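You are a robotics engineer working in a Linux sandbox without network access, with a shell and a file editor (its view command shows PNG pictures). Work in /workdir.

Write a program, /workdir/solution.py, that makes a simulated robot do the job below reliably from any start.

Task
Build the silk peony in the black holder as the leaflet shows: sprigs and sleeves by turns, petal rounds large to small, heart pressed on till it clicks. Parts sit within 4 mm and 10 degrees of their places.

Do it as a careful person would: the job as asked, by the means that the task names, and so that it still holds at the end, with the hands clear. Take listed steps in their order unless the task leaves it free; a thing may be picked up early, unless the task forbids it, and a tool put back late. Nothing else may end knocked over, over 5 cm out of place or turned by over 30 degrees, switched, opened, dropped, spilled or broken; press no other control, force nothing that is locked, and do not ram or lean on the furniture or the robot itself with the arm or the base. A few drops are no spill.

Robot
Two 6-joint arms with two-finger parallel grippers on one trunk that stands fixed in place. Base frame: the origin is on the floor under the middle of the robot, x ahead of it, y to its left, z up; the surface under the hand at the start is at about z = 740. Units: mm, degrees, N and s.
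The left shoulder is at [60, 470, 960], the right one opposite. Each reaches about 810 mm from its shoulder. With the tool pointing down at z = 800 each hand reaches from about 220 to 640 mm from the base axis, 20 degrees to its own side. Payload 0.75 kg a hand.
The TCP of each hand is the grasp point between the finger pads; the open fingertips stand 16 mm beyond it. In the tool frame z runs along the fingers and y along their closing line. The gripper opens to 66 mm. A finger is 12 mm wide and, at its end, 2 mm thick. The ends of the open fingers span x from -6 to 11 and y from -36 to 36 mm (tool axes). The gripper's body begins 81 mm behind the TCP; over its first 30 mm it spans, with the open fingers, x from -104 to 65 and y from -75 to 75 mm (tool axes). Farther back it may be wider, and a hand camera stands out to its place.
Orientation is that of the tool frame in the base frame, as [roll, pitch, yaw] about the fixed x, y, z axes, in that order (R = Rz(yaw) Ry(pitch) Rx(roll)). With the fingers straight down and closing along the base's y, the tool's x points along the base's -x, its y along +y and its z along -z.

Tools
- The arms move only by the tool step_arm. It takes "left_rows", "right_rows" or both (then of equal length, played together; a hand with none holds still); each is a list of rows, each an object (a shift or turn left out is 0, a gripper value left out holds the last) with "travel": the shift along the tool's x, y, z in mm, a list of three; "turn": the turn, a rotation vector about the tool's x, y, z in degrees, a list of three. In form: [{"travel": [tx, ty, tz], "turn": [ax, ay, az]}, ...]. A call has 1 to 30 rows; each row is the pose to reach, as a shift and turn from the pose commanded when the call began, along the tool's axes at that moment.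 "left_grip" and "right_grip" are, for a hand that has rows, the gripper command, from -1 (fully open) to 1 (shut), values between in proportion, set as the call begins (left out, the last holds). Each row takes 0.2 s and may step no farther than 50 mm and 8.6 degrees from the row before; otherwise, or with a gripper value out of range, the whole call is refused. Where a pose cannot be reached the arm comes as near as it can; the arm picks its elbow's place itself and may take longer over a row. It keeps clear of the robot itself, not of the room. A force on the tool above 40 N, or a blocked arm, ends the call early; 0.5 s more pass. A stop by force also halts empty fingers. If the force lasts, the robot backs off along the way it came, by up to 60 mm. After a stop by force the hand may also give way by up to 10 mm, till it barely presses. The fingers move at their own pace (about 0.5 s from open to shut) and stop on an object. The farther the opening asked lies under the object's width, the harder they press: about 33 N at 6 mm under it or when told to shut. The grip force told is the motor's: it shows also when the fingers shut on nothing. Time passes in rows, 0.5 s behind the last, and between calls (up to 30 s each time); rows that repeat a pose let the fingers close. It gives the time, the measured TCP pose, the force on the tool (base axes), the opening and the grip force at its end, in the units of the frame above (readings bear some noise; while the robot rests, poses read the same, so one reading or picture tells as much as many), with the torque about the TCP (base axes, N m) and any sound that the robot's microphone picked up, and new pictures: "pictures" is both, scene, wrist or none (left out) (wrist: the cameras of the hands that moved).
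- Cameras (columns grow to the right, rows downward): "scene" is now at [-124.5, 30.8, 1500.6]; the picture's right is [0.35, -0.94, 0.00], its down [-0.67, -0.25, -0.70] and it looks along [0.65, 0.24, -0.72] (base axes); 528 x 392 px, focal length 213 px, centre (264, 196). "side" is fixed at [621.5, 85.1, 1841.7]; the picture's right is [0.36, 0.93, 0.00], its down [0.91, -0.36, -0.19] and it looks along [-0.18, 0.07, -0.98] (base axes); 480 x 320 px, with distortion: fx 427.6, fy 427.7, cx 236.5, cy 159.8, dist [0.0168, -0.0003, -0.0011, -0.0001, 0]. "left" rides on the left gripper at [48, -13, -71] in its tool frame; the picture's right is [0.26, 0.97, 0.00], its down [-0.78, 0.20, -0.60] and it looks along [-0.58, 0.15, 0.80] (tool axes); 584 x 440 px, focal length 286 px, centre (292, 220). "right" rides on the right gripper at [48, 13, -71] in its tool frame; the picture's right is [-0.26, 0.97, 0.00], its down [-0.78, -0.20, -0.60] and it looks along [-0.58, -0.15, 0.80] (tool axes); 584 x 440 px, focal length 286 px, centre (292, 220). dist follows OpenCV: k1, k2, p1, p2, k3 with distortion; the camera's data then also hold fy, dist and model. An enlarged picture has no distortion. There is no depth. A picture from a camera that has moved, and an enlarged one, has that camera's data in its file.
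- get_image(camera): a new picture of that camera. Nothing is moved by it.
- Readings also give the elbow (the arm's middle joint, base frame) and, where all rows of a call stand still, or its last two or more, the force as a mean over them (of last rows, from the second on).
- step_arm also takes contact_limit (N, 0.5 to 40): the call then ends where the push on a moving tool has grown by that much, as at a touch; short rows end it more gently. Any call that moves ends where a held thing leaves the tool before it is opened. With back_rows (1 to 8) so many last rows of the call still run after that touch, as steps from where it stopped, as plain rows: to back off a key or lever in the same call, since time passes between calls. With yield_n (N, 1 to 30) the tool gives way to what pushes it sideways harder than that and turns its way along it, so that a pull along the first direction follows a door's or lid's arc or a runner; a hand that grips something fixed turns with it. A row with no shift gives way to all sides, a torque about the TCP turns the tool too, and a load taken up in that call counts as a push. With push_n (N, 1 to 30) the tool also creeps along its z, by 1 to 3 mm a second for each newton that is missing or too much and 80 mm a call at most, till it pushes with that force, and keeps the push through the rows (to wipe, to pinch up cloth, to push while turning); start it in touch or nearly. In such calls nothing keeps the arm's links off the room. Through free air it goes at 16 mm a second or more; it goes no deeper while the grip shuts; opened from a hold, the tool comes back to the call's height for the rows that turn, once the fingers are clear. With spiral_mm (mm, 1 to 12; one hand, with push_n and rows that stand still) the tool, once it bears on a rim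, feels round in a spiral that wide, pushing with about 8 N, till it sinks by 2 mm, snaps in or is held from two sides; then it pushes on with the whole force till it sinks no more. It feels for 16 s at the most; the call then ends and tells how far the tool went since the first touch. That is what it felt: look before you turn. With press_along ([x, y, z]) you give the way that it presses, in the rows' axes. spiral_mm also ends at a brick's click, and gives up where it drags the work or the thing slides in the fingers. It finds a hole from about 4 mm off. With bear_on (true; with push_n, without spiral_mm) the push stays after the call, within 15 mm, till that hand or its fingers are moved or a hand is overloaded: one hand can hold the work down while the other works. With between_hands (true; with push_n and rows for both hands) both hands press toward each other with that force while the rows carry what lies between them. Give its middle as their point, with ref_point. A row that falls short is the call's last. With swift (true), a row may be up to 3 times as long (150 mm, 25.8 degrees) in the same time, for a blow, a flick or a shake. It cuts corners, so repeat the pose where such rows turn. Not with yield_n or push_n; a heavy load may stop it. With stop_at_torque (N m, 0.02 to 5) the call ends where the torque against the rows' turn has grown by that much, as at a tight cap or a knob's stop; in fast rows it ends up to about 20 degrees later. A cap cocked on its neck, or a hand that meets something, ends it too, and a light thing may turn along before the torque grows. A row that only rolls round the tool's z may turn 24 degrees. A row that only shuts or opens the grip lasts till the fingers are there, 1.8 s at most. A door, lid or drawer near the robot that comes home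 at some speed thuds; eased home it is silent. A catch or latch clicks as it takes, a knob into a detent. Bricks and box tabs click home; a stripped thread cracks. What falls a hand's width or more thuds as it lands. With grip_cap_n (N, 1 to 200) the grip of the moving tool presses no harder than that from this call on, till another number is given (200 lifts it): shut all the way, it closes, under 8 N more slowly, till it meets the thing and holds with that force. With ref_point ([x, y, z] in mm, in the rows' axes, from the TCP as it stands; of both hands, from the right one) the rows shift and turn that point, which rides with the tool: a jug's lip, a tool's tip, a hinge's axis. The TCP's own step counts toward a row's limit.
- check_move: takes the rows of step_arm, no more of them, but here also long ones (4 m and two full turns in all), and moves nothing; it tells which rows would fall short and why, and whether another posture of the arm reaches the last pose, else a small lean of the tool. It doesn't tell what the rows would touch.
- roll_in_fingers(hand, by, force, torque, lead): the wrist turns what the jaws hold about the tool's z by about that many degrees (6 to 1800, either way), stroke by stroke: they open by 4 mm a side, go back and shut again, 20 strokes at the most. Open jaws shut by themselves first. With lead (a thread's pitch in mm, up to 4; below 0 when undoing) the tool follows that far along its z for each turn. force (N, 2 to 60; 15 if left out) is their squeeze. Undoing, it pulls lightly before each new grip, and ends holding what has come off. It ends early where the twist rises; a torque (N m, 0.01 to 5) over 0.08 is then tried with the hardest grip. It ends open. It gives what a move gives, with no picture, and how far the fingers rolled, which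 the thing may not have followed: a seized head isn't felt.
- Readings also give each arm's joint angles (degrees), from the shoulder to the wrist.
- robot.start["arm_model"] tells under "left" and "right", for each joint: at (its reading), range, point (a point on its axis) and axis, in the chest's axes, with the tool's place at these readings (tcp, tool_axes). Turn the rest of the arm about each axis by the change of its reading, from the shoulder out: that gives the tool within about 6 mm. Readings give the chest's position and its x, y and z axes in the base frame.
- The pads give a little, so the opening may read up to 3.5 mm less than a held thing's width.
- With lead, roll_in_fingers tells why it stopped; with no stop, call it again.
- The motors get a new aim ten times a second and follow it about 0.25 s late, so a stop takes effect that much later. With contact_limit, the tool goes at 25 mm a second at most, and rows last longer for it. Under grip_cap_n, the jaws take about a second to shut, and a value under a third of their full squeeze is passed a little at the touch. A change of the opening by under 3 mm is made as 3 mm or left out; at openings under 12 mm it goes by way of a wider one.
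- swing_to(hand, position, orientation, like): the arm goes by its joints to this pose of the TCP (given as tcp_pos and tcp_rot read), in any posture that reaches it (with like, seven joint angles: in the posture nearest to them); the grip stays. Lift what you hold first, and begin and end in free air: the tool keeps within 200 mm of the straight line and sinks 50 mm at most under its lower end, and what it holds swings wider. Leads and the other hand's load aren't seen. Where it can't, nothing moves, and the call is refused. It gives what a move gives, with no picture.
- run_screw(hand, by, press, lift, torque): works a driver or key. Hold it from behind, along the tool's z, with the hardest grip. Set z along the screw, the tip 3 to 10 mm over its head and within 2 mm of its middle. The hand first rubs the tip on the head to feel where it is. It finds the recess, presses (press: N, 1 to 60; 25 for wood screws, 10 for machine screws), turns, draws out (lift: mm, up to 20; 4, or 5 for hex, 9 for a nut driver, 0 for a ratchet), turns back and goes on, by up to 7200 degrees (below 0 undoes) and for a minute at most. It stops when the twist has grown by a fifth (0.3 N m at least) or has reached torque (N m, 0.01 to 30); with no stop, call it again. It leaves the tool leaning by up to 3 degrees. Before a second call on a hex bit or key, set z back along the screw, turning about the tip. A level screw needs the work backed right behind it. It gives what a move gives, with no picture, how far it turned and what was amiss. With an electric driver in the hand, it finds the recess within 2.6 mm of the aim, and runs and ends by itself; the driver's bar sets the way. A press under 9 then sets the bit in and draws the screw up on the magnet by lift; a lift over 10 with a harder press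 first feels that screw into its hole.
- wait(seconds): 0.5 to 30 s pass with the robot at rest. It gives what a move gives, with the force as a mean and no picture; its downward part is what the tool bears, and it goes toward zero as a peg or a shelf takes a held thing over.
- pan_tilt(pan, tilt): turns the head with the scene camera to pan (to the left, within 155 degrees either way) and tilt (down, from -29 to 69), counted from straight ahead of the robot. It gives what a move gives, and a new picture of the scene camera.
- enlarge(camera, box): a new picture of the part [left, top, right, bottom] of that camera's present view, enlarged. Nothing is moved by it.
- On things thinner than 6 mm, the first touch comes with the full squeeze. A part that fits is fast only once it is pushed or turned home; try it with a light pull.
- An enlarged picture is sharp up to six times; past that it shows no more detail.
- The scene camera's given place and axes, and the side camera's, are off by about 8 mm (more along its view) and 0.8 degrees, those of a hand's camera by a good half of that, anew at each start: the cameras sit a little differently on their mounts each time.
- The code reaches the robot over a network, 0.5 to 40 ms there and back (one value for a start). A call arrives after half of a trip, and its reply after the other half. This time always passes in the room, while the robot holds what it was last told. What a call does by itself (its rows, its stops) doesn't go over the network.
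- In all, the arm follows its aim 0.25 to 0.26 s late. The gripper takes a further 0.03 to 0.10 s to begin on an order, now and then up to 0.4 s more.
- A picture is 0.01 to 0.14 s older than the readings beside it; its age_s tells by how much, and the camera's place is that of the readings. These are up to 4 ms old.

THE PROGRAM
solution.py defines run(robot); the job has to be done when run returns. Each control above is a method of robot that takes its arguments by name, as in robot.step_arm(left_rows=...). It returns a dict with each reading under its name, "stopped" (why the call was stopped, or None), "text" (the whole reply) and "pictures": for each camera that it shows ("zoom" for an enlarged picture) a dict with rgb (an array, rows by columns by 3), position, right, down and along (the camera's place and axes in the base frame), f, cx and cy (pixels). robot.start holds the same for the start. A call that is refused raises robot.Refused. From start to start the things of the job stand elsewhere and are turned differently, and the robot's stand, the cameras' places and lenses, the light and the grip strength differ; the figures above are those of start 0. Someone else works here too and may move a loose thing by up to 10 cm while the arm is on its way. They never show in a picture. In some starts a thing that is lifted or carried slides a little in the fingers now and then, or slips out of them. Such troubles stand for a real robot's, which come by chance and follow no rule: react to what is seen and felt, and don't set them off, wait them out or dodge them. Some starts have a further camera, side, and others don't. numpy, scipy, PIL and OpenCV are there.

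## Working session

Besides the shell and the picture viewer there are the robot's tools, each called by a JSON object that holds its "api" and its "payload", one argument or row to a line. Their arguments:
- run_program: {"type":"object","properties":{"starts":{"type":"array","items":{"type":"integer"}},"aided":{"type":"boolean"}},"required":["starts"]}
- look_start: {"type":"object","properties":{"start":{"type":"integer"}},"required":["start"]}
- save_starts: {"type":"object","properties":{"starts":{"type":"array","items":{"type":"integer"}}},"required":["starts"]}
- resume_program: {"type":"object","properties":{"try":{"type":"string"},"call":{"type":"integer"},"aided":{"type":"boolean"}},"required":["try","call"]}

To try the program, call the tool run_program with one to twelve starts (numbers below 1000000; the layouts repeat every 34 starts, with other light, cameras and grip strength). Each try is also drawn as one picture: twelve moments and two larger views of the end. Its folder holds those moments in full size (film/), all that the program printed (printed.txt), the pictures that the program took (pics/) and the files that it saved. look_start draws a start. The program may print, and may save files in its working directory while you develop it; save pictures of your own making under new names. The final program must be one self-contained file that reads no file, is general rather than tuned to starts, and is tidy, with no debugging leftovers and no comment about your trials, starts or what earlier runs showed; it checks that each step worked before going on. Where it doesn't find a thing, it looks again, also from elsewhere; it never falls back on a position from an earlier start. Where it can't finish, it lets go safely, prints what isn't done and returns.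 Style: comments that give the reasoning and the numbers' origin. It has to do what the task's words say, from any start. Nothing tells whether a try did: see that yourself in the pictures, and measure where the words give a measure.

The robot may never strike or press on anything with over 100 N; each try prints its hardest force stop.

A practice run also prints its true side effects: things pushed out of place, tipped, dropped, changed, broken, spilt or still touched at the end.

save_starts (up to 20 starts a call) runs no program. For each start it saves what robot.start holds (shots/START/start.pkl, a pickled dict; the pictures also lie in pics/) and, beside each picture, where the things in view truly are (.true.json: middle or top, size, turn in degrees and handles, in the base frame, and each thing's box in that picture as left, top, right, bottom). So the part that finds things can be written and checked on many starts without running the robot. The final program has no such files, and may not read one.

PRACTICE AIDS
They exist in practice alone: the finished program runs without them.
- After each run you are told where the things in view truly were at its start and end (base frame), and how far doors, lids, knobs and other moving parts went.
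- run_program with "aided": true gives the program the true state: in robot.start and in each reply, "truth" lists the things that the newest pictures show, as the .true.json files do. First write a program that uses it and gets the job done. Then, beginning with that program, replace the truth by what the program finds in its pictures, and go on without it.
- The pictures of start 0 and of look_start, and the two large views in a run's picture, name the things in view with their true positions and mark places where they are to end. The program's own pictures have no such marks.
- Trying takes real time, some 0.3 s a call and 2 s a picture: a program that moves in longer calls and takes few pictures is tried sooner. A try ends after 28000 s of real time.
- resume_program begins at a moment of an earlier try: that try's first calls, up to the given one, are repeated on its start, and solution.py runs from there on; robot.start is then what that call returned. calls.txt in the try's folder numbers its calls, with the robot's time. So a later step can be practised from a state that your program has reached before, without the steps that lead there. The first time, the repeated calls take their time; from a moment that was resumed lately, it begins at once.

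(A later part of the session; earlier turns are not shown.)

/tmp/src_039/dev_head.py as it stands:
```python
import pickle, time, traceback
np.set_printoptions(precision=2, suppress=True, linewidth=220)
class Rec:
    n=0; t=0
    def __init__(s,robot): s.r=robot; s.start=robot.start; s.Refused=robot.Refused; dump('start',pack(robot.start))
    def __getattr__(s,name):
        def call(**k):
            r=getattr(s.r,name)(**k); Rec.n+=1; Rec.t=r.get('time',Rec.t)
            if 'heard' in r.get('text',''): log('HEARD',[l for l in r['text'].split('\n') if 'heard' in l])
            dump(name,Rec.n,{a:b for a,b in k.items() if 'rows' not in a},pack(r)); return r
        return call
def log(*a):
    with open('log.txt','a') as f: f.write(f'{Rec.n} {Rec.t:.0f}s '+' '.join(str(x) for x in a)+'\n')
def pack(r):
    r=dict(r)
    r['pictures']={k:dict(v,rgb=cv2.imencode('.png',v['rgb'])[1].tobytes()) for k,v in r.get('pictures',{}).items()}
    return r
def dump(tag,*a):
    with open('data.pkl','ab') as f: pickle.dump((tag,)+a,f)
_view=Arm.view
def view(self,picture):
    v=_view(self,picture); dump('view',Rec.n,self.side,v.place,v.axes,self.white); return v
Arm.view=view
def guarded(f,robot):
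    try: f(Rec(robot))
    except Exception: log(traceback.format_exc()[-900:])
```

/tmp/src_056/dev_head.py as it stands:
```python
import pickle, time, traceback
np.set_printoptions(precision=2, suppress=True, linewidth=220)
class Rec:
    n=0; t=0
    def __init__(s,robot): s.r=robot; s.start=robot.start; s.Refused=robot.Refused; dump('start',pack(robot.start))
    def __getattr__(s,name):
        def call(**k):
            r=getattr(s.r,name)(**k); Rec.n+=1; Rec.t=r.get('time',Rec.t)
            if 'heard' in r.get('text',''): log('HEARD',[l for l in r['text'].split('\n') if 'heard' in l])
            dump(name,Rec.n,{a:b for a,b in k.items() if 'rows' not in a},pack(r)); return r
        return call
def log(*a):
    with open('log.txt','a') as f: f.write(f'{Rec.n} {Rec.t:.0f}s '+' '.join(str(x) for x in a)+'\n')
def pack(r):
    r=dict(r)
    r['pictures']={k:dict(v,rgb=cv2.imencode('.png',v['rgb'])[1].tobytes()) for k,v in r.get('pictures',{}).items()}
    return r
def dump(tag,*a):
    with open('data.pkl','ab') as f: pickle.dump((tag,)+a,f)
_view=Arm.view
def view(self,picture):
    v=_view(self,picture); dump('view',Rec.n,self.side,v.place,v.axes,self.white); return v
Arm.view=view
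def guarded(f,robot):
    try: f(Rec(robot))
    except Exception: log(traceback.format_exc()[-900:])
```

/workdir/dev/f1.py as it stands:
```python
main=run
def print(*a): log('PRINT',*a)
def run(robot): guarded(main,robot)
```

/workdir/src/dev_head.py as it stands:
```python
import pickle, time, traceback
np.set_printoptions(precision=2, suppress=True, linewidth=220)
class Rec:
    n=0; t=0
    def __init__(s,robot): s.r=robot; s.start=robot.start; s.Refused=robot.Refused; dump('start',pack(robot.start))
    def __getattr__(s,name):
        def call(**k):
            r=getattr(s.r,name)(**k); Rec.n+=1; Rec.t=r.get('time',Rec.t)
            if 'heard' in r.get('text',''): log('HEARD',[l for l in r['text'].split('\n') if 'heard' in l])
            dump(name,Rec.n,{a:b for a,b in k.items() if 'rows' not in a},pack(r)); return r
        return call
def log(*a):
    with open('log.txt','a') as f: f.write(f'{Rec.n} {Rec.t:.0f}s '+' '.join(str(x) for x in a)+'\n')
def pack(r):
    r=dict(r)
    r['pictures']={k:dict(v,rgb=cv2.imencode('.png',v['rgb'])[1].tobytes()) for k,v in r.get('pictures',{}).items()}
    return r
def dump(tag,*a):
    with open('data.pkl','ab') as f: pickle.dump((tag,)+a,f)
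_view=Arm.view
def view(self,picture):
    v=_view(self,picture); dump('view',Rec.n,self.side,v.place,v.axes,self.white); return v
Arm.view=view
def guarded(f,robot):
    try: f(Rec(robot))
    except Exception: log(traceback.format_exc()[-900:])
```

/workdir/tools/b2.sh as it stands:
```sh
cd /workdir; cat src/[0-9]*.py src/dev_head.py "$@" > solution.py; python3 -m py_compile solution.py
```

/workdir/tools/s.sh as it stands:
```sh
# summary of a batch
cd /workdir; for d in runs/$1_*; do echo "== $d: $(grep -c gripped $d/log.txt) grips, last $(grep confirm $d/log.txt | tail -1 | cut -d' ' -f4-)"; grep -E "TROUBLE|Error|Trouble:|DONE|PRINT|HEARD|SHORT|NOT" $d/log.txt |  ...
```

View /workdir/runs/078_start287/film.png

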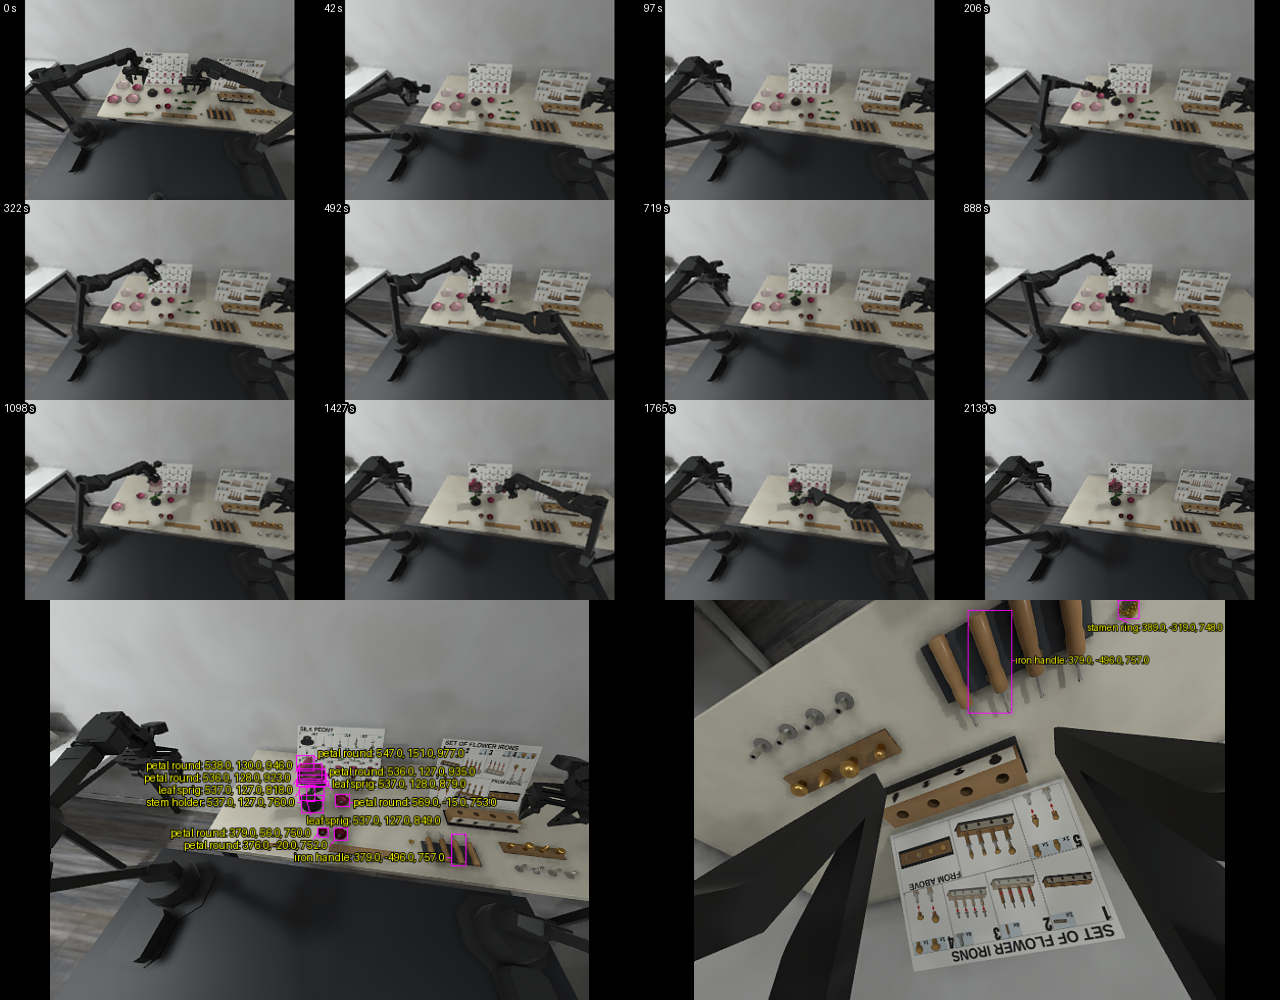

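```bash
cd /workdir; sh tools/b2.sh dev/f1.py; for s in 279 287 288 283; do ls runs/078_start$s/pics | wc -l; done; cat tools/pics.py
```

```text
602
840
634
388
# usage: pics.py run cols scale camera from to [rot]
exec(open('/workdir/tools/env.py').read())
run,cols,sc,cam=sys.argv[1],int(sys.argv[2]),float(sys.argv[3]),sys.argv[4]
sel=set()
for a in sys.argv[5].split(','):
    a=[int(v) for v in a.split('-')]; sel|=set(range(a[0],a[-1]+1))
gain=float(sys.argv[6]) if len(sys.argv)>6 else 1
ims=[]
for r in load(run):
    if r[0] in('enlarge','get_image') and r[1] in sel and cam in('any',r[2]['camera']):
        p=list(r[3]['pictures'].values())[0]; I=p['rgb']
        if p['down'][2]>0.3 and abs(p['along'][2])<.7: I=I[::-1,::-1]
        I=np.clip(I*gain,0,255).astype(np.uint8); cv2.putText(I,str(r[1]),(4,28),0,1,(255,255,0),2); ims.append(I)
sheet(ims,cols,scale=sc); print(len(ims))
```

{"api": "run_program", "payload": {
  "starts": [279,281,287,288,278,282,283,290,291,292,293,294]
}}

```text
start 279: the program ran to its end; ended at 1757 s after 1305 calls; force stops 0; side effects: none; picture: runs/079_start279/film.png
truly, at the start (base frame, mm): stem holder middle [442.0, 44.0, 760.0], turned 5.0 degrees; flower stem middle [298.0, 63.0, 757.0], turned 178.0 degrees; leaf sprig middle [399.0, -318.0, 746.0], turned -86.0 degrees; stem sleeve middle [367.0, -58.0, 751.0], turned 52.0 degrees; leaf sprig middle [464.0, -329.0, 746.0], turned -92.0 degrees; stem sleeve middle [263.0, -137.0, 751.0], turned 54.0 degrees; leaf sprig middle [557.0, -301.0, 746.0], turned -107.0 degrees; stem sleeve middle [307.0, -401.0, 751.0], turned 155.0 degrees; calyx middle [488.0, -188.0, 746.0], turned -152.0 degrees; petal round middle [645.0, 329.0, 747.0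], turned 90.0 degrees; petal round middle [413.0, 195.0, 751.0], turned -65.0 degrees; petal round middle [372.0, 359.0, 754.0], turned -57.0 degrees; petal round middle [600.0, 58.0, 754.0], turned -7.0 degrees; petal round middle [588.0, -58.0, 753.0], turned 32.0 degrees; petal round middle [386.0, -135.0, 752.0], turned 17.0 degrees; petal round middle [478.0, -68.0, 750.0], turned 67.0 degrees
truly, at the end (base frame, mm): stem holder middle [442.0, 44.0, 760.0], turned 5.0 degrees; flower stem middle [442.0, 44.0, 868.0], turned -88.0 degrees; leaf sprig middle [442.0, 44.0, 818.0], turned -67.0 degrees; stem sleeve middle [442.0, 44.0, 832.0], turned 62.0 degrees; leaf sprig middle [442.0, 43.0, 849.0], turned 174.0 degrees; stem sleeve middle [442.0, 43.0, 863.0], turned 97.0 degrees; leaf sprig middle [442.0, 44.0, 879.0], turned -105.0 degrees; stem sleeve middle [442.0, 43.0, 893.0], turned -117.0 degrees; calyx middle [442.0, 43.0, 910.0], turned -114.0 degrees; petal round middle [442.0, 44.0, 923.0], turned 87.0 degrees; petal round middle [442.0, 44.0, 935.0], turned -89.0 degrees; petal round middle [441.0, 44.0, 945.0], turned -39.0 degrees; petal round middle [442.0, 44.0, 953.0], turned 110.0 degrees; petal round middle [442.0, 44.0, 959.0], turned 6.0 degrees; petal round middle [442.0, 43.0, 965.0], turned 8.0 degrees; petal round middle [442.0, 44.0, 971.0], turned 45.0 degrees

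start 281: the program ran to its end; ended at 1690 s after 1306 calls; force stops 0; side effects: none; picture: runs/079_start281/film.png
truly, at the start (base frame, mm): stem holder middle [550.0, 174.0, 760.0], turned 42.0 degrees; flower stem middle [343.0, 249.0, 757.0], turned 174.0 degrees; leaf sprig middle [445.0, -167.0, 746.0], turned 94.0 degrees; stem sleeve middle [337.0, 78.0, 745.0], turned -132.0 degrees; leaf sprig middle [509.0, -131.0, 746.0], turned -92.0 degrees; stem sleeve middle [322.0, -77.0, 751.0], turned -125.0 degrees; leaf sprig middle [624.0, -148.0, 746.0], turned 76.0 degrees; stem sleeve middle [375.0, -167.0, 759.0], turned -139.0 degrees; calyx middle [570.0, -83.0, 746.0], turned 94.0 degrees; petal round middle [776.0, 532.0, 747.0], turned 151.0 degrees; petal round middle [468.0, 388.0, 751.0], turned -78.0 degrees; petal round middle [497.0, 546.0, 754.0], turned -43.0 degrees; petal round middle [617.0, 358.0, 754.0], turned 44.0 degrees; petal round middle [627.0, 40.0, 753.0], turned 10.0 degrees; petal round middle [450.0, 49.0, 752.0], turned 64.0 degrees; petal round middle [534.0, 0.0, 750.0], turned -96.0 degrees
truly, at the end (base frame, mm): stem holder middle [550.0, 174.0, 760.0], turned 42.0 degrees; flower stem middle [550.0, 173.0, 868.0], turned -68.0 degrees; leaf sprig middle [550.0, 173.0, 818.0], turned 148.0 degrees; stem sleeve middle [550.0, 174.0, 832.0], turned 144.0 degrees; leaf sprig middle [550.0, 174.0, 849.0], turned 27.0 degrees; stem sleeve middle [550.0, 173.0, 863.0], turned -100.0 degrees; leaf sprig middle [550.0, 173.0, 879.0], turned 80.0 degrees; stem sleeve middle [551.0, 174.0, 893.0], turned -118.0 degrees; calyx middle [551.0, 174.0, 910.0], turned 129.0 degrees; petal round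 middle [550.0, 174.0, 923.0], turned 95.0 degrees; petal round middle [550.0, 173.0, 935.0], turned -98.0 degrees; petal round middle [550.0, 174.0, 945.0], turned -84.0 degrees; petal round middle [550.0, 174.0, 953.0], turned 27.0 degrees; petal round middle [551.0, 174.0, 959.0], turned -54.0 degrees; petal round middle [550.0, 174.0, 965.0], turned 65.0 degrees; petal round middle [550.0, 173.0, 971.0], turned -112.0 degrees

start 287: the program ran to its end; ended at 1488 s after 1181 calls; force stops 0; side effects: none; picture: runs/079_start287/film.png
truly, at the start (base frame, mm): stem holder middle [537.0, 127.0, 760.0], turned 173.0 degrees; flower stem middle [297.0, 205.0, 757.0], turned -173.0 degrees; leaf sprig middle [388.0, -172.0, 746.0], turned -87.0 degrees; stem sleeve middle [297.0, -75.0, 759.0], turned 157.0 degrees; leaf sprig middle [460.0, -217.0, 746.0], turned -86.0 degrees; stem sleeve middle [309.0, -176.0, 759.0], turned -40.0 degrees; leaf sprig middle [577.0, -174.0, 746.0], turned 113.0 degrees; stem sleeve middle [342.0, -307.0, 751.0], turned 169.0 degrees; calyx middle [471.0, -101.0, 746.0], turned 29.0 degrees; petal round middle [610.0, 448.0, 747.0], turned -33.0 degrees; petal round middle [443.0, 299.0, 751.0], turned -85.0 degrees; petal round middle [417.0, 467.0, 754.0], turned -107.0 degrees; petal round middle [580.0, 288.0, 754.0], turned 91.0 degrees; petal round middle [569.0, -15.0, 753.0], turned 67.0 degrees; petal round middle [388.0, -26.0, 752.0], turned 58.0 degrees; petal round middle [379.0, 56.0, 750.0], turned -37.0 degrees
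truly, at the end (base frame, mm): stem holder middle [537.0, 127.0, 760.0], turned 173.0 degrees; flower stem middle [537.0, 127.0, 868.0], turned -73.0 degrees; leaf sprig middle [537.0, 127.0, 818.0], turned -55.0 degrees; leaf sprig middle [536.0, 127.0, 849.0], turned -164.0 degrees; leaf sprig middle [537.0, 127.0, 879.0], turned 94.0 degrees; calyx middle [537.0, 128.0, 910.0], turned 35.0 degrees; petal round middle [536.0, 127.0, 923.0], turned -63.0 degrees; petal round middle [537.0, 127.0, 935.0], turned -84.0 degrees; petal round middle [537.0, 127.0, 945.0], turned -110.0 degrees; petal round middle [638.0, 421.0, 754.0], turned -111.0 degrees; petal round middle [569.0, -15.0, 753.0], turned 67.0 degrees; petal round middle [385.0, -26.0, 752.0], turned 58.0 degrees; petal round middle [370.0, 57.0, 750.0], turned -31.0 degrees; stamen ring middle [551.0, -283.0, 748.0], turned -97.0 degrees; iron handle middle [379.0, -496.0, 757.0], turned -90.0 degrees; iron handle middle [379.0, -551.0, 757.0], turned -90.0 degrees

start 288: the program ran to its end; ended at 1126 s after 840 calls; force stops 0; side effects: none; picture: runs/079_start288/film.png
truly, at the start (base frame, mm): stem holder middle [451.0, 61.0, 760.0], turned -61.0 degrees; flower stem middle [306.0, 150.0, 757.0], turned 174.0 degrees; leaf sprig middle [392.0, -250.0, 746.0], turned 80.0 degrees; stem sleeve middle [297.0, 2.0, 751.0], turned 8.0 degrees; leaf sprig middle [467.0, -282.0, 746.0], turned -86.0 degrees; stem sleeve middle [275.0, -113.0, 751.0], turned 128.0 degrees; leaf sprig middle [545.0, -311.0, 746.0], turned -68.0 degrees; stem sleeve middle [260.0, -372.0, 751.0], turned 135.0 degrees; calyx middle [624.0, -171.0, 746.0], turned -131.0 degrees;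 petal round middle [584.0, 436.0, 747.0], turned -36.0 degrees; petal round middle [418.0, 214.0, 751.0], turned 164.0 degrees; petal round middle [388.0, 387.0, 754.0], turned 41.0 degrees; petal round middle [565.0, 243.0, 754.0], turned -161.0 degrees; petal round middle [601.0, -39.0, 753.0], turned 5.0 degrees; petal round middle [394.0, -76.0, 752.0], turned 15.0 degrees; petal round middle [481.0, -125.0, 750.0], turned 30.0 degrees
truly, at the end (base frame, mm): stem holder middle [451.0, 61.0, 760.0], turned -61.0 degrees; flower stem middle [451.0, 61.0, 868.0], turned -88.0 degrees; leaf sprig middle [451.0, 61.0, 818.0], turned 108.0 degrees; stem sleeve middle [451.0, 61.0, 832.0], turned 24.0 degrees; leaf sprig middle [451.0, 61.0, 849.0], turned 162.0 degrees; stem sleeve middle [451.0, 61.0, 863.0], turned 158.0 degrees; leaf sprig middle [451.0, 62.0, 880.0], turned 36.0 degrees; stem sleeve middle [250.0, -352.0, 745.0], turned 2.0 degrees; calyx middle [624.0, -171.0, 746.0], turned -131.0 degrees; petal round middle [584.0, 436.0, 747.0], turned -36.0 degrees; petal round middle [418.0, 214.0, 751.0], turned 164.0 degrees; petal round middle [388.0, 387.0, 754.0], turned 41.0 degrees; petal round middle [565.0, 243.0, 754.0], turned -161.0 degrees; petal round middle [545.0, -83.0, 753.0], turned 6.0 degrees; petal round middle [488.0, 291.0, 752.0], turned 45.0 degrees; petal round middle [477.0, -128.0, 750.0], turned 29.0 degrees

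start 278: the program ran to its end; ended at 1570 s after 1148 calls; force stops 0; side effects: none; picture: runs/079_start278/film.png
truly, at the start (base frame, mm): stem holder middle [405.0, 145.0, 760.0], turned -88.0 degrees; flower stem middle [299.0, 229.0, 757.0], turned 175.0 degrees; leaf sprig middle [400.0, -208.0, 746.0], turned -91.0 degrees; stem sleeve middle [301.0, -14.0, 759.0], turned 137.0 degrees; leaf sprig middle [455.0, -210.0, 746.0], turned -92.0 degrees; stem sleeve middle [360.0, -101.0, 751.0], turned 137.0 degrees; leaf sprig middle [535.0, -206.0, 746.0], turned 93.0 degrees; stem sleeve middle [307.0, -314.0, 751.0], turned -56.0 degrees; calyx middle [626.0, -264.0, 746.0], turned -115.0 degrees; petal round middle [637.0, 433.0, 747.0], turned -119.0 degrees; petal round middle [426.0, 299.0, 751.0], turned -82.0 degrees; petal round middle [416.0, 444.0, 754.0], turned 31.0 degrees; petal round middle [562.0, 242.0, 754.0], turned 108.0 degrees; petal round middle [569.0, 10.0, 753.0], turned -64.0 degrees; petal round middle [385.0, -30.0, 752.0], turned 44.0 degrees; petal round middle [469.0, -32.0, 750.0], turned 49.0 degrees
truly, at the end (base frame, mm): stem holder middle [405.0, 145.0, 760.0], turned -88.0 degrees; flower stem middle [405.0, 145.0, 868.0], turned -81.0 degrees; leaf sprig middle [406.0, 145.0, 818.0], turned -31.0 degrees; leaf sprig middle [405.0, 145.0, 849.0], turned 17.0 degrees; stem sleeve middle [405.0, 145.0, 863.0], turned 152.0 degrees; leaf sprig middle [405.0, 145.0, 879.0], turned -112.0 degrees; calyx middle [405.0, 144.0, 910.0], turned -157.0 degrees; petal round middle [405.0, 144.0, 923.0], turned -157.0 degrees; petal round middle [405.0, 144.0, 935.0], turned -84.0 degrees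; petal round middle [405.0, 145.0, 945.0], turned 25.0 degrees; petal round middle [405.0, 144.0, 953.0], turned 90.0 degrees; petal round middle [406.0, 145.0, 959.0], turned -63.0 degrees; petal round middle [405.0, 145.0, 965.0], turned 63.0 degrees; petal round middle [405.0, 145.0, 971.0], turned 11.0 degrees; stamen ring middle [405.0, 145.0, 976.0], turned 148.0 degrees; flower heart middle [405.0, 145.0, 987.0], turned -17.0 degrees

start 282: the program ran to its end; ended at 1616 s after 1150 calls; force stops 0; side effects: none; picture: runs/079_start282/film.png
truly, at the start (base frame, mm): stem holder middle [562.0, 134.0, 760.0], turned -97.0 degrees; flower stem middle [355.0, 233.0, 757.0], turned 180.0 degrees; leaf sprig middle [442.0, -186.0, 746.0], turned -92.0 degrees; stem sleeve middle [331.0, -62.0, 751.0], turned -15.0 degrees; leaf sprig middle [511.0, -217.0, 746.0], turned -96.0 degrees; stem sleeve middle [467.0, -83.0, 751.0], turned -16.0 degrees; leaf sprig middle [600.0, -146.0, 746.0], turned -84.0 degrees; stem sleeve middle [356.0, -337.0, 751.0], turned -40.0 degrees; calyx middle [528.0, -104.0, 746.0], turned -48.0 degrees; petal round middle [652.0, 416.0, 747.0], turned -108.0 degrees; petal round middle [463.0, 295.0, 751.0], turned -65.0 degrees; petal round middle [478.0, 451.0, 754.0], turned 8.0 degrees; petal round middle [607.0, 263.0, 754.0], turned 133.0 degrees; petal round middle [619.0, -10.0, 753.0], turned -32.0 degrees; petal round middle [413.0, 78.0, 752.0], turned -14.0 degrees; petal round middle [421.0, 4.0, 750.0], turned 83.0 degrees
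truly, at the end (base frame, mm): stem holder middle [562.0, 134.0, 760.0], turned -97.0 degrees; flower stem middle [562.0, 134.0, 868.0], turned -73.0 degrees; leaf sprig middle [562.0, 134.0, 818.0], turned -61.0 degrees; stem sleeve middle [562.0, 134.0, 832.0], turned 29.0 degrees; leaf sprig middle [563.0, 134.0, 879.0], turned -148.0 degrees; stem sleeve middle [562.0, 134.0, 863.0], turned -17.0 degrees; leaf sprig middle [562.0, 134.0, 849.0], turned -22.0 degrees; stem sleeve middle [561.0, 134.0, 893.0], turned 41.0 degrees; calyx middle [562.0, 134.0, 910.0], turned -13.0 degrees; petal round middle [561.0, 134.0, 923.0], turned -139.0 degrees; petal round middle [561.0, 134.0, 935.0], turned -51.0 degrees; petal round middle [562.0, 134.0, 945.0], turned 6.0 degrees; petal round middle [562.0, 134.0, 953.0], turned 150.0 degrees; petal round middle [562.0, 134.0, 959.0], turned -14.0 degrees; petal round middle [562.0, 135.0, 965.0], turned 0.0 degrees; petal round middle [562.0, 134.0, 971.0], turned 107.0 degrees

start 283: the program ran to its end; ended at 1983 s after 1352 calls; force stops 0; side effects: none; picture: runs/079_start283/film.png
truly, at the start (base frame, mm): stem holder middle [455.0, 14.0, 760.0], turned 0.0 degrees; flower stem middle [297.0, 137.0, 757.0], turned -178.0 degrees; leaf sprig middle [393.0, -245.0, 746.0], turned -90.0 degrees; stem sleeve middle [441.0, 87.0, 751.0], turned 168.0 degrees; leaf sprig middle [459.0, -280.0, 746.0], turned -95.0 degrees; stem sleeve middle [355.0, -180.0, 751.0], turned -14.0 degrees; leaf sprig middle [577.0, -277.0, 746.0], turned 126.0 degrees; stem sleeve middle [269.0, -360.0, 751.0], turned 133.0 degrees; calyx middle [361.0, -351.0, 746.0], turned 104.0 degrees; petal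 round middle [589.0, 400.0, 747.0], turned -179.0 degrees; petal round middle [433.0, 197.0, 751.0], turned 25.0 degrees; petal round middle [389.0, 363.0, 754.0], turned -115.0 degrees; petal round middle [614.0, 264.0, 754.0], turned 22.0 degrees; petal round middle [574.0, -20.0, 753.0], turned -85.0 degrees; petal round middle [414.0, -110.0, 752.0], turned -134.0 degrees; petal round middle [529.0, -118.0, 750.0], turned 33.0 degrees
truly, at the end (base frame, mm): stem holder middle [455.0, 14.0, 760.0], turned 0.0 degrees; flower stem middle [455.0, 14.0, 868.0], turned -87.0 degrees; leaf sprig middle [455.0, 14.0, 879.0], turned -85.0 degrees; stem sleeve middle [456.0, 14.0, 863.0], turned -166.0 degrees; leaf sprig middle [455.0, 14.0, 818.0], turned -29.0 degrees; stem sleeve middle [455.0, 14.0, 832.0], turned 16.0 degrees; leaf sprig middle [455.0, 14.0, 849.0], turned -165.0 degrees; stem sleeve middle [455.0, 14.0, 893.0], turned 112.0 degrees; calyx middle [455.0, 14.0, 910.0], turned -161.0 degrees; petal round middle [455.0, 14.0, 923.0], turned 154.0 degrees; petal round middle [455.0, 14.0, 935.0], turned 42.0 degrees; petal round middle [455.0, 15.0, 945.0], turned -116.0 degrees; petal round middle [455.0, 14.0, 953.0], turned -7.0 degrees; petal round middle [455.0, 14.0, 959.0], turned -68.0 degrees; petal round middle [455.0, 14.0, 965.0], turned -74.0 degrees; petal round middle [454.0, 14.0, 971.0], turned 27.0 degrees

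start 290: the program ran to its end; ended at 1148 s after 913 calls; force stops 0; side effects: none; picture: runs/079_start290/film.png
truly, at the start (base frame, mm): stem holder middle [408.0, 72.0, 760.0], turned 80.0 degrees; flower stem middle [308.0, 203.0, 757.0], turned 180.0 degrees; leaf sprig middle [390.0, -256.0, 746.0], turned -102.0 degrees; leaf sprig middle [459.0, -245.0, 746.0], turned -90.0 degrees; stem sleeve middle [355.0, -153.0, 751.0], turned 152.0 degrees; leaf sprig middle [538.0, -237.0, 746.0], turned -94.0 degrees; stem sleeve middle [409.0, -377.0, 751.0], turned 100.0 degrees; calyx middle [527.0, -354.0, 746.0], turned 55.0 degrees; petal round middle [629.0, 405.0, 747.0], turned -20.0 degrees; petal round middle [421.0, 239.0, 751.0], turned -69.0 degrees; petal round middle [387.0, 409.0, 754.0], turned -6.0 degrees; petal round middle [601.0, 181.0, 754.0], turned 62.0 degrees; petal round middle [534.0, 33.0, 753.0], turned 145.0 degrees; petal round middle [402.0, -93.0, 752.0], turned 31.0 degrees; petal round middle [489.0, -77.0, 750.0], turned -109.0 degrees; stamen ring middle [562.0, -71.0, 748.0], turned -105.0 degrees
truly, at the end (base frame, mm): stem holder middle [408.0, 72.0, 760.0], turned 80.0 degrees; flower stem middle [408.0, 72.0, 868.0], turned -90.0 degrees; leaf sprig middle [407.0, 72.0, 818.0], turned 155.0 degrees; leaf sprig middle [408.0, 71.0, 849.0], turned -147.0 degrees; leaf sprig middle [408.0, 72.0, 880.0], turned -61.0 degrees; calyx middle [478.0, 22.0, 746.0], turned 106.0 degrees; petal round middle [629.0, 405.0, 747.0], turned -20.0 degrees; petal round middle [421.0, 239.0, 751.0], turned -69.0 degrees; petal round middle [387.0, 409.0, 754.0], turned -6.0 degrees; petal round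 middle [601.0, 181.0, 754.0], turned 62.0 degrees; petal round middle [496.0, 148.0, 753.0], turned 156.0 degrees; petal round middle [573.0, 270.0, 752.0], turned 61.0 degrees; petal round middle [489.0, -77.0, 750.0], turned -109.0 degrees; stamen ring middle [562.0, -71.0, 748.0], turned -105.0 degrees; flower heart middle [460.0, -359.0, 748.0], turned 108.0 degrees; iron handle middle [379.0, -494.0, 757.0], turned -90.0 degrees

start 291: the program ran to its end; ended at 1523 s after 1184 calls; force stops 0; side effects: none; picture: runs/079_start291/film.png
truly, at the start (base frame, mm): stem holder middle [411.0, 140.0, 760.0], turned 101.0 degrees; flower stem middle [307.0, 265.0, 757.0], turned 179.0 degrees; leaf sprig middle [409.0, -158.0, 746.0], turned -90.0 degrees; stem sleeve middle [271.0, 146.0, 751.0], turned -22.0 degrees; leaf sprig middle [464.0, -156.0, 746.0], turned -96.0 degrees; stem sleeve middle [314.0, -50.0, 759.0], turned -90.0 degrees; leaf sprig middle [527.0, -123.0, 746.0], turned -85.0 degrees; stem sleeve middle [356.0, -204.0, 751.0], turned 167.0 degrees; calyx middle [592.0, 95.0, 746.0], turned -76.0 degrees; petal round middle [650.0, 432.0, 747.0], turned -99.0 degrees; petal round middle [443.0, 335.0, 751.0], turned -39.0 degrees; petal round middle [350.0, 506.0, 754.0], turned -8.0 degrees; petal round middle [582.0, 282.0, 754.0], turned 3.0 degrees; petal round middle [589.0, 8.0, 753.0], turned -3.0 degrees; petal round middle [393.0, 0.0, 752.0], turned 127.0 degrees; petal round middle [494.0, 37.0, 750.0], turned 68.0 degrees
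truly, at the end (base frame, mm): stem holder middle [411.0, 140.0, 760.0], turned 101.0 degrees; flower stem middle [411.0, 140.0, 868.0], turned -96.0 degrees; leaf sprig middle [411.0, 140.0, 818.0], turned -97.0 degrees; stem sleeve middle [411.0, 140.0, 832.0], turned 27.0 degrees; leaf sprig middle [411.0, 140.0, 849.0], turned -31.0 degrees; stem sleeve middle [411.0, 140.0, 863.0], turned -66.0 degrees; leaf sprig middle [411.0, 140.0, 879.0], turned -168.0 degrees; stem sleeve middle [411.0, 140.0, 893.0], turned -180.0 degrees; calyx middle [411.0, 140.0, 910.0], turned -59.0 degrees; petal round middle [411.0, 140.0, 923.0], turned -146.0 degrees; petal round middle [411.0, 140.0, 935.0], turned -70.0 degrees; petal round middle [411.0, 140.0, 945.0], turned -17.0 degrees; petal round middle [411.0, 140.0, 953.0], turned -148.0 degrees; petal round middle [517.0, 171.0, 754.0], turned 22.0 degrees; petal round middle [393.0, 0.0, 752.0], turned 127.0 degrees; petal round middle [494.0, 37.0, 750.0], turned 68.0 degrees

start 292: the program ran to its end; ended at 1619 s after 1168 calls; force stops 0; side effects: none; picture: runs/079_start292/film.png
truly, at the start (base frame, mm): stem holder middle [473.0, 60.0, 760.0], turned 30.0 degrees; flower stem middle [299.0, 162.0, 757.0], turned -171.0 degrees; leaf sprig middle [400.0, -284.0, 746.0], turned 97.0 degrees; stem sleeve middle [318.0, 7.0, 751.0], turned 99.0 degrees; leaf sprig middle [464.0, -285.0, 746.0], turned -93.0 degrees; stem sleeve middle [300.0, -204.0, 759.0], turned -127.0 degrees; leaf sprig middle [631.0, -231.0, 746.0], turned 75.0 degrees; stem sleeve middle [279.0, -419.0, 751.0], turned 49.0 degrees; calyx middle [677.0, -266.0, 746.0], turned 75.0 degrees; petal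 round middle [535.0, 416.0, 747.0], turned 155.0 degrees; petal round middle [414.0, 223.0, 751.0], turned -75.0 degrees; petal round middle [374.0, 390.0, 754.0], turned -148.0 degrees; petal round middle [564.0, 261.0, 754.0], turned -47.0 degrees; petal round middle [570.0, -68.0, 753.0], turned 10.0 degrees; petal round middle [389.0, -96.0, 752.0], turned 36.0 degrees; petal round middle [470.0, -72.0, 750.0], turned 78.0 degrees
truly, at the end (base frame, mm): stem holder middle [473.0, 60.0, 760.0], turned 30.0 degrees; flower stem middle [473.0, 60.0, 868.0], turned -84.0 degrees; leaf sprig middle [473.0, 60.0, 818.0], turned 113.0 degrees; stem sleeve middle [472.0, 60.0, 832.0], turned 110.0 degrees; leaf sprig middle [473.0, 60.0, 849.0], turned 150.0 degrees; stem sleeve middle [473.0, 60.0, 863.0], turned -80.0 degrees; leaf sprig middle [473.0, 60.0, 879.0], turned 28.0 degrees; stem sleeve middle [474.0, 60.0, 893.0], turned 21.0 degrees; calyx middle [473.0, 60.0, 910.0], turned 114.0 degrees; petal round middle [473.0, 60.0, 923.0], turned 115.0 degrees; petal round middle [473.0, 60.0, 935.0], turned -70.0 degrees; petal round middle [474.0, 60.0, 945.0], turned -153.0 degrees; petal round middle [473.0, 59.0, 953.0], turned -69.0 degrees; petal round middle [473.0, 60.0, 959.0], turned 35.0 degrees; petal round middle [473.0, 60.0, 965.0], turned 31.0 degrees; petal round middle [473.0, 59.0, 971.0], turned 103.0 degrees

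start 293: the program ran to its end; ended at 1602 s after 1152 calls; force stops 0; side effects: none; picture: runs/079_start293/film.png
truly, at the start (base frame, mm): stem holder middle [490.0, 197.0, 760.0], turned -102.0 degrees; flower stem middle [342.0, 255.0, 757.0], turned 176.0 degrees; leaf sprig middle [432.0, -104.0, 746.0], turned -86.0 degrees; stem sleeve middle [398.0, 112.0, 751.0], turned -144.0 degrees; leaf sprig middle [495.0, -130.0, 746.0], turned -91.0 degrees; stem sleeve middle [402.0, -53.0, 745.0], turned -105.0 degrees; leaf sprig middle [598.0, -111.0, 746.0], turned 124.0 degrees; stem sleeve middle [441.0, -275.0, 751.0], turned -160.0 degrees; calyx middle [548.0, -301.0, 746.0], turned -45.0 degrees; petal round middle [620.0, 468.0, 747.0], turned -94.0 degrees; petal round middle [463.0, 345.0, 751.0], turned -65.0 degrees; petal round middle [412.0, 493.0, 754.0], turned 174.0 degrees; petal round middle [607.0, 332.0, 754.0], turned 148.0 degrees; petal round middle [624.0, 9.0, 753.0], turned -2.0 degrees; petal round middle [436.0, 24.0, 752.0], turned -91.0 degrees; petal round middle [529.0, 64.0, 750.0], turned 150.0 degrees
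truly, at the end (base frame, mm): stem holder middle [490.0, 197.0, 760.0], turned -102.0 degrees; flower stem middle [490.0, 197.0, 868.0], turned -70.0 degrees; leaf sprig middle [490.0, 197.0, 818.0], turned -73.0 degrees; leaf sprig middle [491.0, 197.0, 849.0], turned 5.0 degrees; stem sleeve middle [489.0, 197.0, 863.0], turned 95.0 degrees; leaf sprig middle [491.0, 197.0, 879.0], turned -133.0 degrees; calyx middle [490.0, 196.0, 910.0], turned 9.0 degrees; petal round middle [490.0, 197.0, 923.0], turned -126.0 degrees; petal round middle [490.0, 197.0, 935.0], turned -84.0 degrees; petal round middle [491.0, 197.0, 945.0], turned 169.0 degrees; petal round middle [490.0, 197.0, 953.0], turned 145.0 degrees; petal round middle [490.0, 197.0, 959.0], turned -15.0 degrees; petal round middle [490.0, 197.0, 965.0], turned -101.0 degrees; petal round middle [490.0, 196.0, 971.0], turned 164.0 degrees; stamen ring middle [490.0, 196.0, 976.0], turned 172.0 degrees; flower heart middle [490.0, 197.0, 987.0], turned 116.0 degrees

start 294: the program ran to its end; ended at 1378 s after 1096 calls; force stops 0; side effects: none; picture: runs/079_start294/film.png
truly, at the start (base frame, mm): stem holder middle [501.0, 143.0, 760.0], turned -81.0 degrees; flower stem middle [358.0, 202.0, 757.0], turned 180.0 degrees; leaf sprig middle [450.0, -138.0, 746.0], turned -89.0 degrees; stem sleeve middle [411.0, -58.0, 751.0], turned 152.0 degrees; leaf sprig middle [514.0, -154.0, 746.0], turned -85.0 degrees; stem sleeve middle [404.0, -106.0, 751.0], turned 179.0 degrees; leaf sprig middle [605.0, -194.0, 746.0], turned 55.0 degrees; stem sleeve middle [405.0, -248.0, 751.0], turned -49.0 degrees; calyx middle [453.0, -321.0, 746.0], turned 95.0 degrees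; petal round middle [751.0, 465.0, 747.0], turned 52.0 degrees; petal round middle [497.0, 308.0, 751.0], turned -73.0 degrees; petal round middle [385.0, 462.0, 754.0], turned 131.0 degrees; petal round middle [663.0, 191.0, 754.0], turned 11.0 degrees; petal round middle [631.0, 10.0, 753.0], turned 117.0 degrees; petal round middle [444.0, 26.0, 752.0], turned -35.0 degrees; petal round middle [533.0, -1.0, 750.0], turned 142.0 degrees
truly, at the end (base frame, mm): stem holder middle [501.0, 143.0, 760.0], turned -81.0 degrees; flower stem middle [502.0, 143.0, 868.0], turned -76.0 degrees; leaf sprig middle [502.0, 142.0, 818.0], turned 145.0 degrees; stem sleeve middle [502.0, 142.0, 832.0], turned 167.0 degrees; leaf sprig middle [501.0, 143.0, 849.0], turned -155.0 degrees; stem sleeve middle [501.0, 143.0, 863.0], turned -155.0 degrees; leaf sprig middle [501.0, 142.0, 879.0], turned 94.0 degrees; stem sleeve middle [501.0, 142.0, 893.0], turned -19.0 degrees; calyx middle [501.0, 142.0, 910.0], turned 139.0 degrees; petal round middle [501.0, 143.0, 923.0], turned 30.0 degrees; petal round middle [501.0, 143.0, 935.0], turned -90.0 degrees; petal round middle [501.0, 143.0, 945.0], turned 124.0 degrees; petal round middle [568.0, 232.0, 754.0], turned 9.0 degrees; petal round middle [414.0, 224.0, 753.0], turned 108.0 degrees; petal round middle [444.0, 26.0, 752.0], turned -35.0 degrees; petal round middle [533.0, -1.0, 750.0], turned 142.0 degrees
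```

```bash
cd /workdir; sh tools/s.sh 079 30 150 | grep -v "heard: thud'\]$" | awk '{k=$0; sub(/^[0-9]+ [0-9]+s /,"",k); if (k==p) {c++; next} if (c) print "   x" c; c=0; p=k; print}'
```

```text
== runs/079_start278: 25 grips, last ('heart', 0) 19.0
303 439s TROUBLE the sprig is not where it was, or stands on its head
1142 1558s HEARD ['heard: snap']
1148 1570s PRINT The peony is built, and its heart has clicked home.
== runs/079_start279: 28 grips, last ('heart', 0) 19.5
755 1058s SHORT 1 ["out of reach, approached as far as the arm can: row 1 (row 1: the arm can't take that pose from this posture; short by 0.0 mm and 
755 1058s TROUBLE the left arm stopped short: out of reach
1149 1576s TROUBLE the stamen is not where it was, or stands on its head
1299 1742s HEARD ['heard: snap']
1305 1757s PRINT The peony is built, and its heart has clicked home.
== runs/079_start281: 24 grips, last ('heart', 0) 18.5
548 768s TROUBLE the sleeve did not go in
572 795s TROUBLE the underside of the sleeve is not in sight
727 997s TROUBLE the 122 mm petal round cannot be reached
   x6
1300 1676s HEARD ['heard: snap']
1306 1690s PRINT The peony is built, and its heart has clicked home.
== runs/079_start282: 24 grips, last ('heart', 0) 19.0
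1144 1602s HEARD ['heard: snap']
1150 1616s PRINT The peony is built, and its heart has clicked home.
== runs/079_start283: 30 grips, last ('heart', 0) 19.5
542 863s TROUBLE the sprig cannot be reached
1346 1969s HEARD ['heard: snap']
1352 1983s PRINT The peony is built, and its heart has clicked home.
== runs/079_start287: 40 grips, last ('round', 98) 13.0
801 1139s SHORT 15 []
801 1139s TROUBLE the left arm stopped short: stopped in row 13 (left hand): the held thing left the tool; the commanded pose is now the measured one
834 1170s TROUBLE the 84 mm petal round was not gripped
   x10
1181 1488s PRINT Not finished: the 84 mm petal round was not gripped. Still to go on: 84 mm petal round, 70 mm petal round, 56 mm petal round, 42 mm p
== runs/079_start288: 13 grips, last ('sprig', 0) 19.5
522 789s TROUBLE the sprig did not go in
593 872s TROUBLE the sleeve was not gripped
614 896s TROUBLE the sleeve cannot be reached
   x10
840 1126s PRINT Not finished: the sleeve cannot be reached. Still to go on: sleeve, calyx, 122 mm petal round, 112 mm petal round, 98 mm petal round, 
== runs/079_start290: 18 grips, last ('sleeve', 0) 18.0
724 1024s SHORT 15 []
724 1024s TROUBLE the left arm stopped short: stopped in row 14 (left hand): the held thing left the tool; the commanded pose is now the measured one
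759 1081s TROUBLE the calyx cannot be reached
   x10
913 1147s PRINT Not finished: the calyx cannot be reached. Still to go on: calyx, 122 mm petal round, 112 mm petal round, 98 mm petal round, 84 mm pet
== runs/079_start291: 20 grips, last ('round', 84) 13.0
146 219s TROUBLE the 70 mm petal round is not where it was, or stands on its head
732 1027s TROUBLE the 112 mm petal round is not where it was, or stands on its head
911 1262s SHORT 14 []
911 1262s TROUBLE the left arm stopped short: stopped in row 13 (left hand): the held thing left the tool; the commanded pose is now the measured one
948 1319s TROUBLE the 70 mm petal round is not where it was, or stands on its head
   x10
1184 1522s PRINT Not finished: the 70 mm petal round is not where it was, or stands on its head. Still to go on: 70 mm petal round, 56 mm petal round,
== runs/079_start292: 25 grips, last ('heart', 0) 18.5
1162 1605s HEARD ['heard: snap']
1168 1619s PRINT The peony is built, and its heart has clicked home.
== runs/079_start293: 25 grips, last ('heart', 0) 18.5
1146 1589s HEARD ['heard: snap']
1152 1602s PRINT The peony is built, and its heart has clicked home.
== runs/079_start294: 19 grips, last ('round', 98) 13.0
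258 380s TROUBLE the sprig did not go in
524 749s TROUBLE the sprig is not where it was, or stands on its head
928 1306s TROUBLE the 84 mm petal round cannot be reached
   x11
1096 1378s PRINT Not finished: the 84 mm petal round cannot be reached. Still to go on: 84 mm petal round, 70 mm petal round, 56 mm petal round, 42 mm
```

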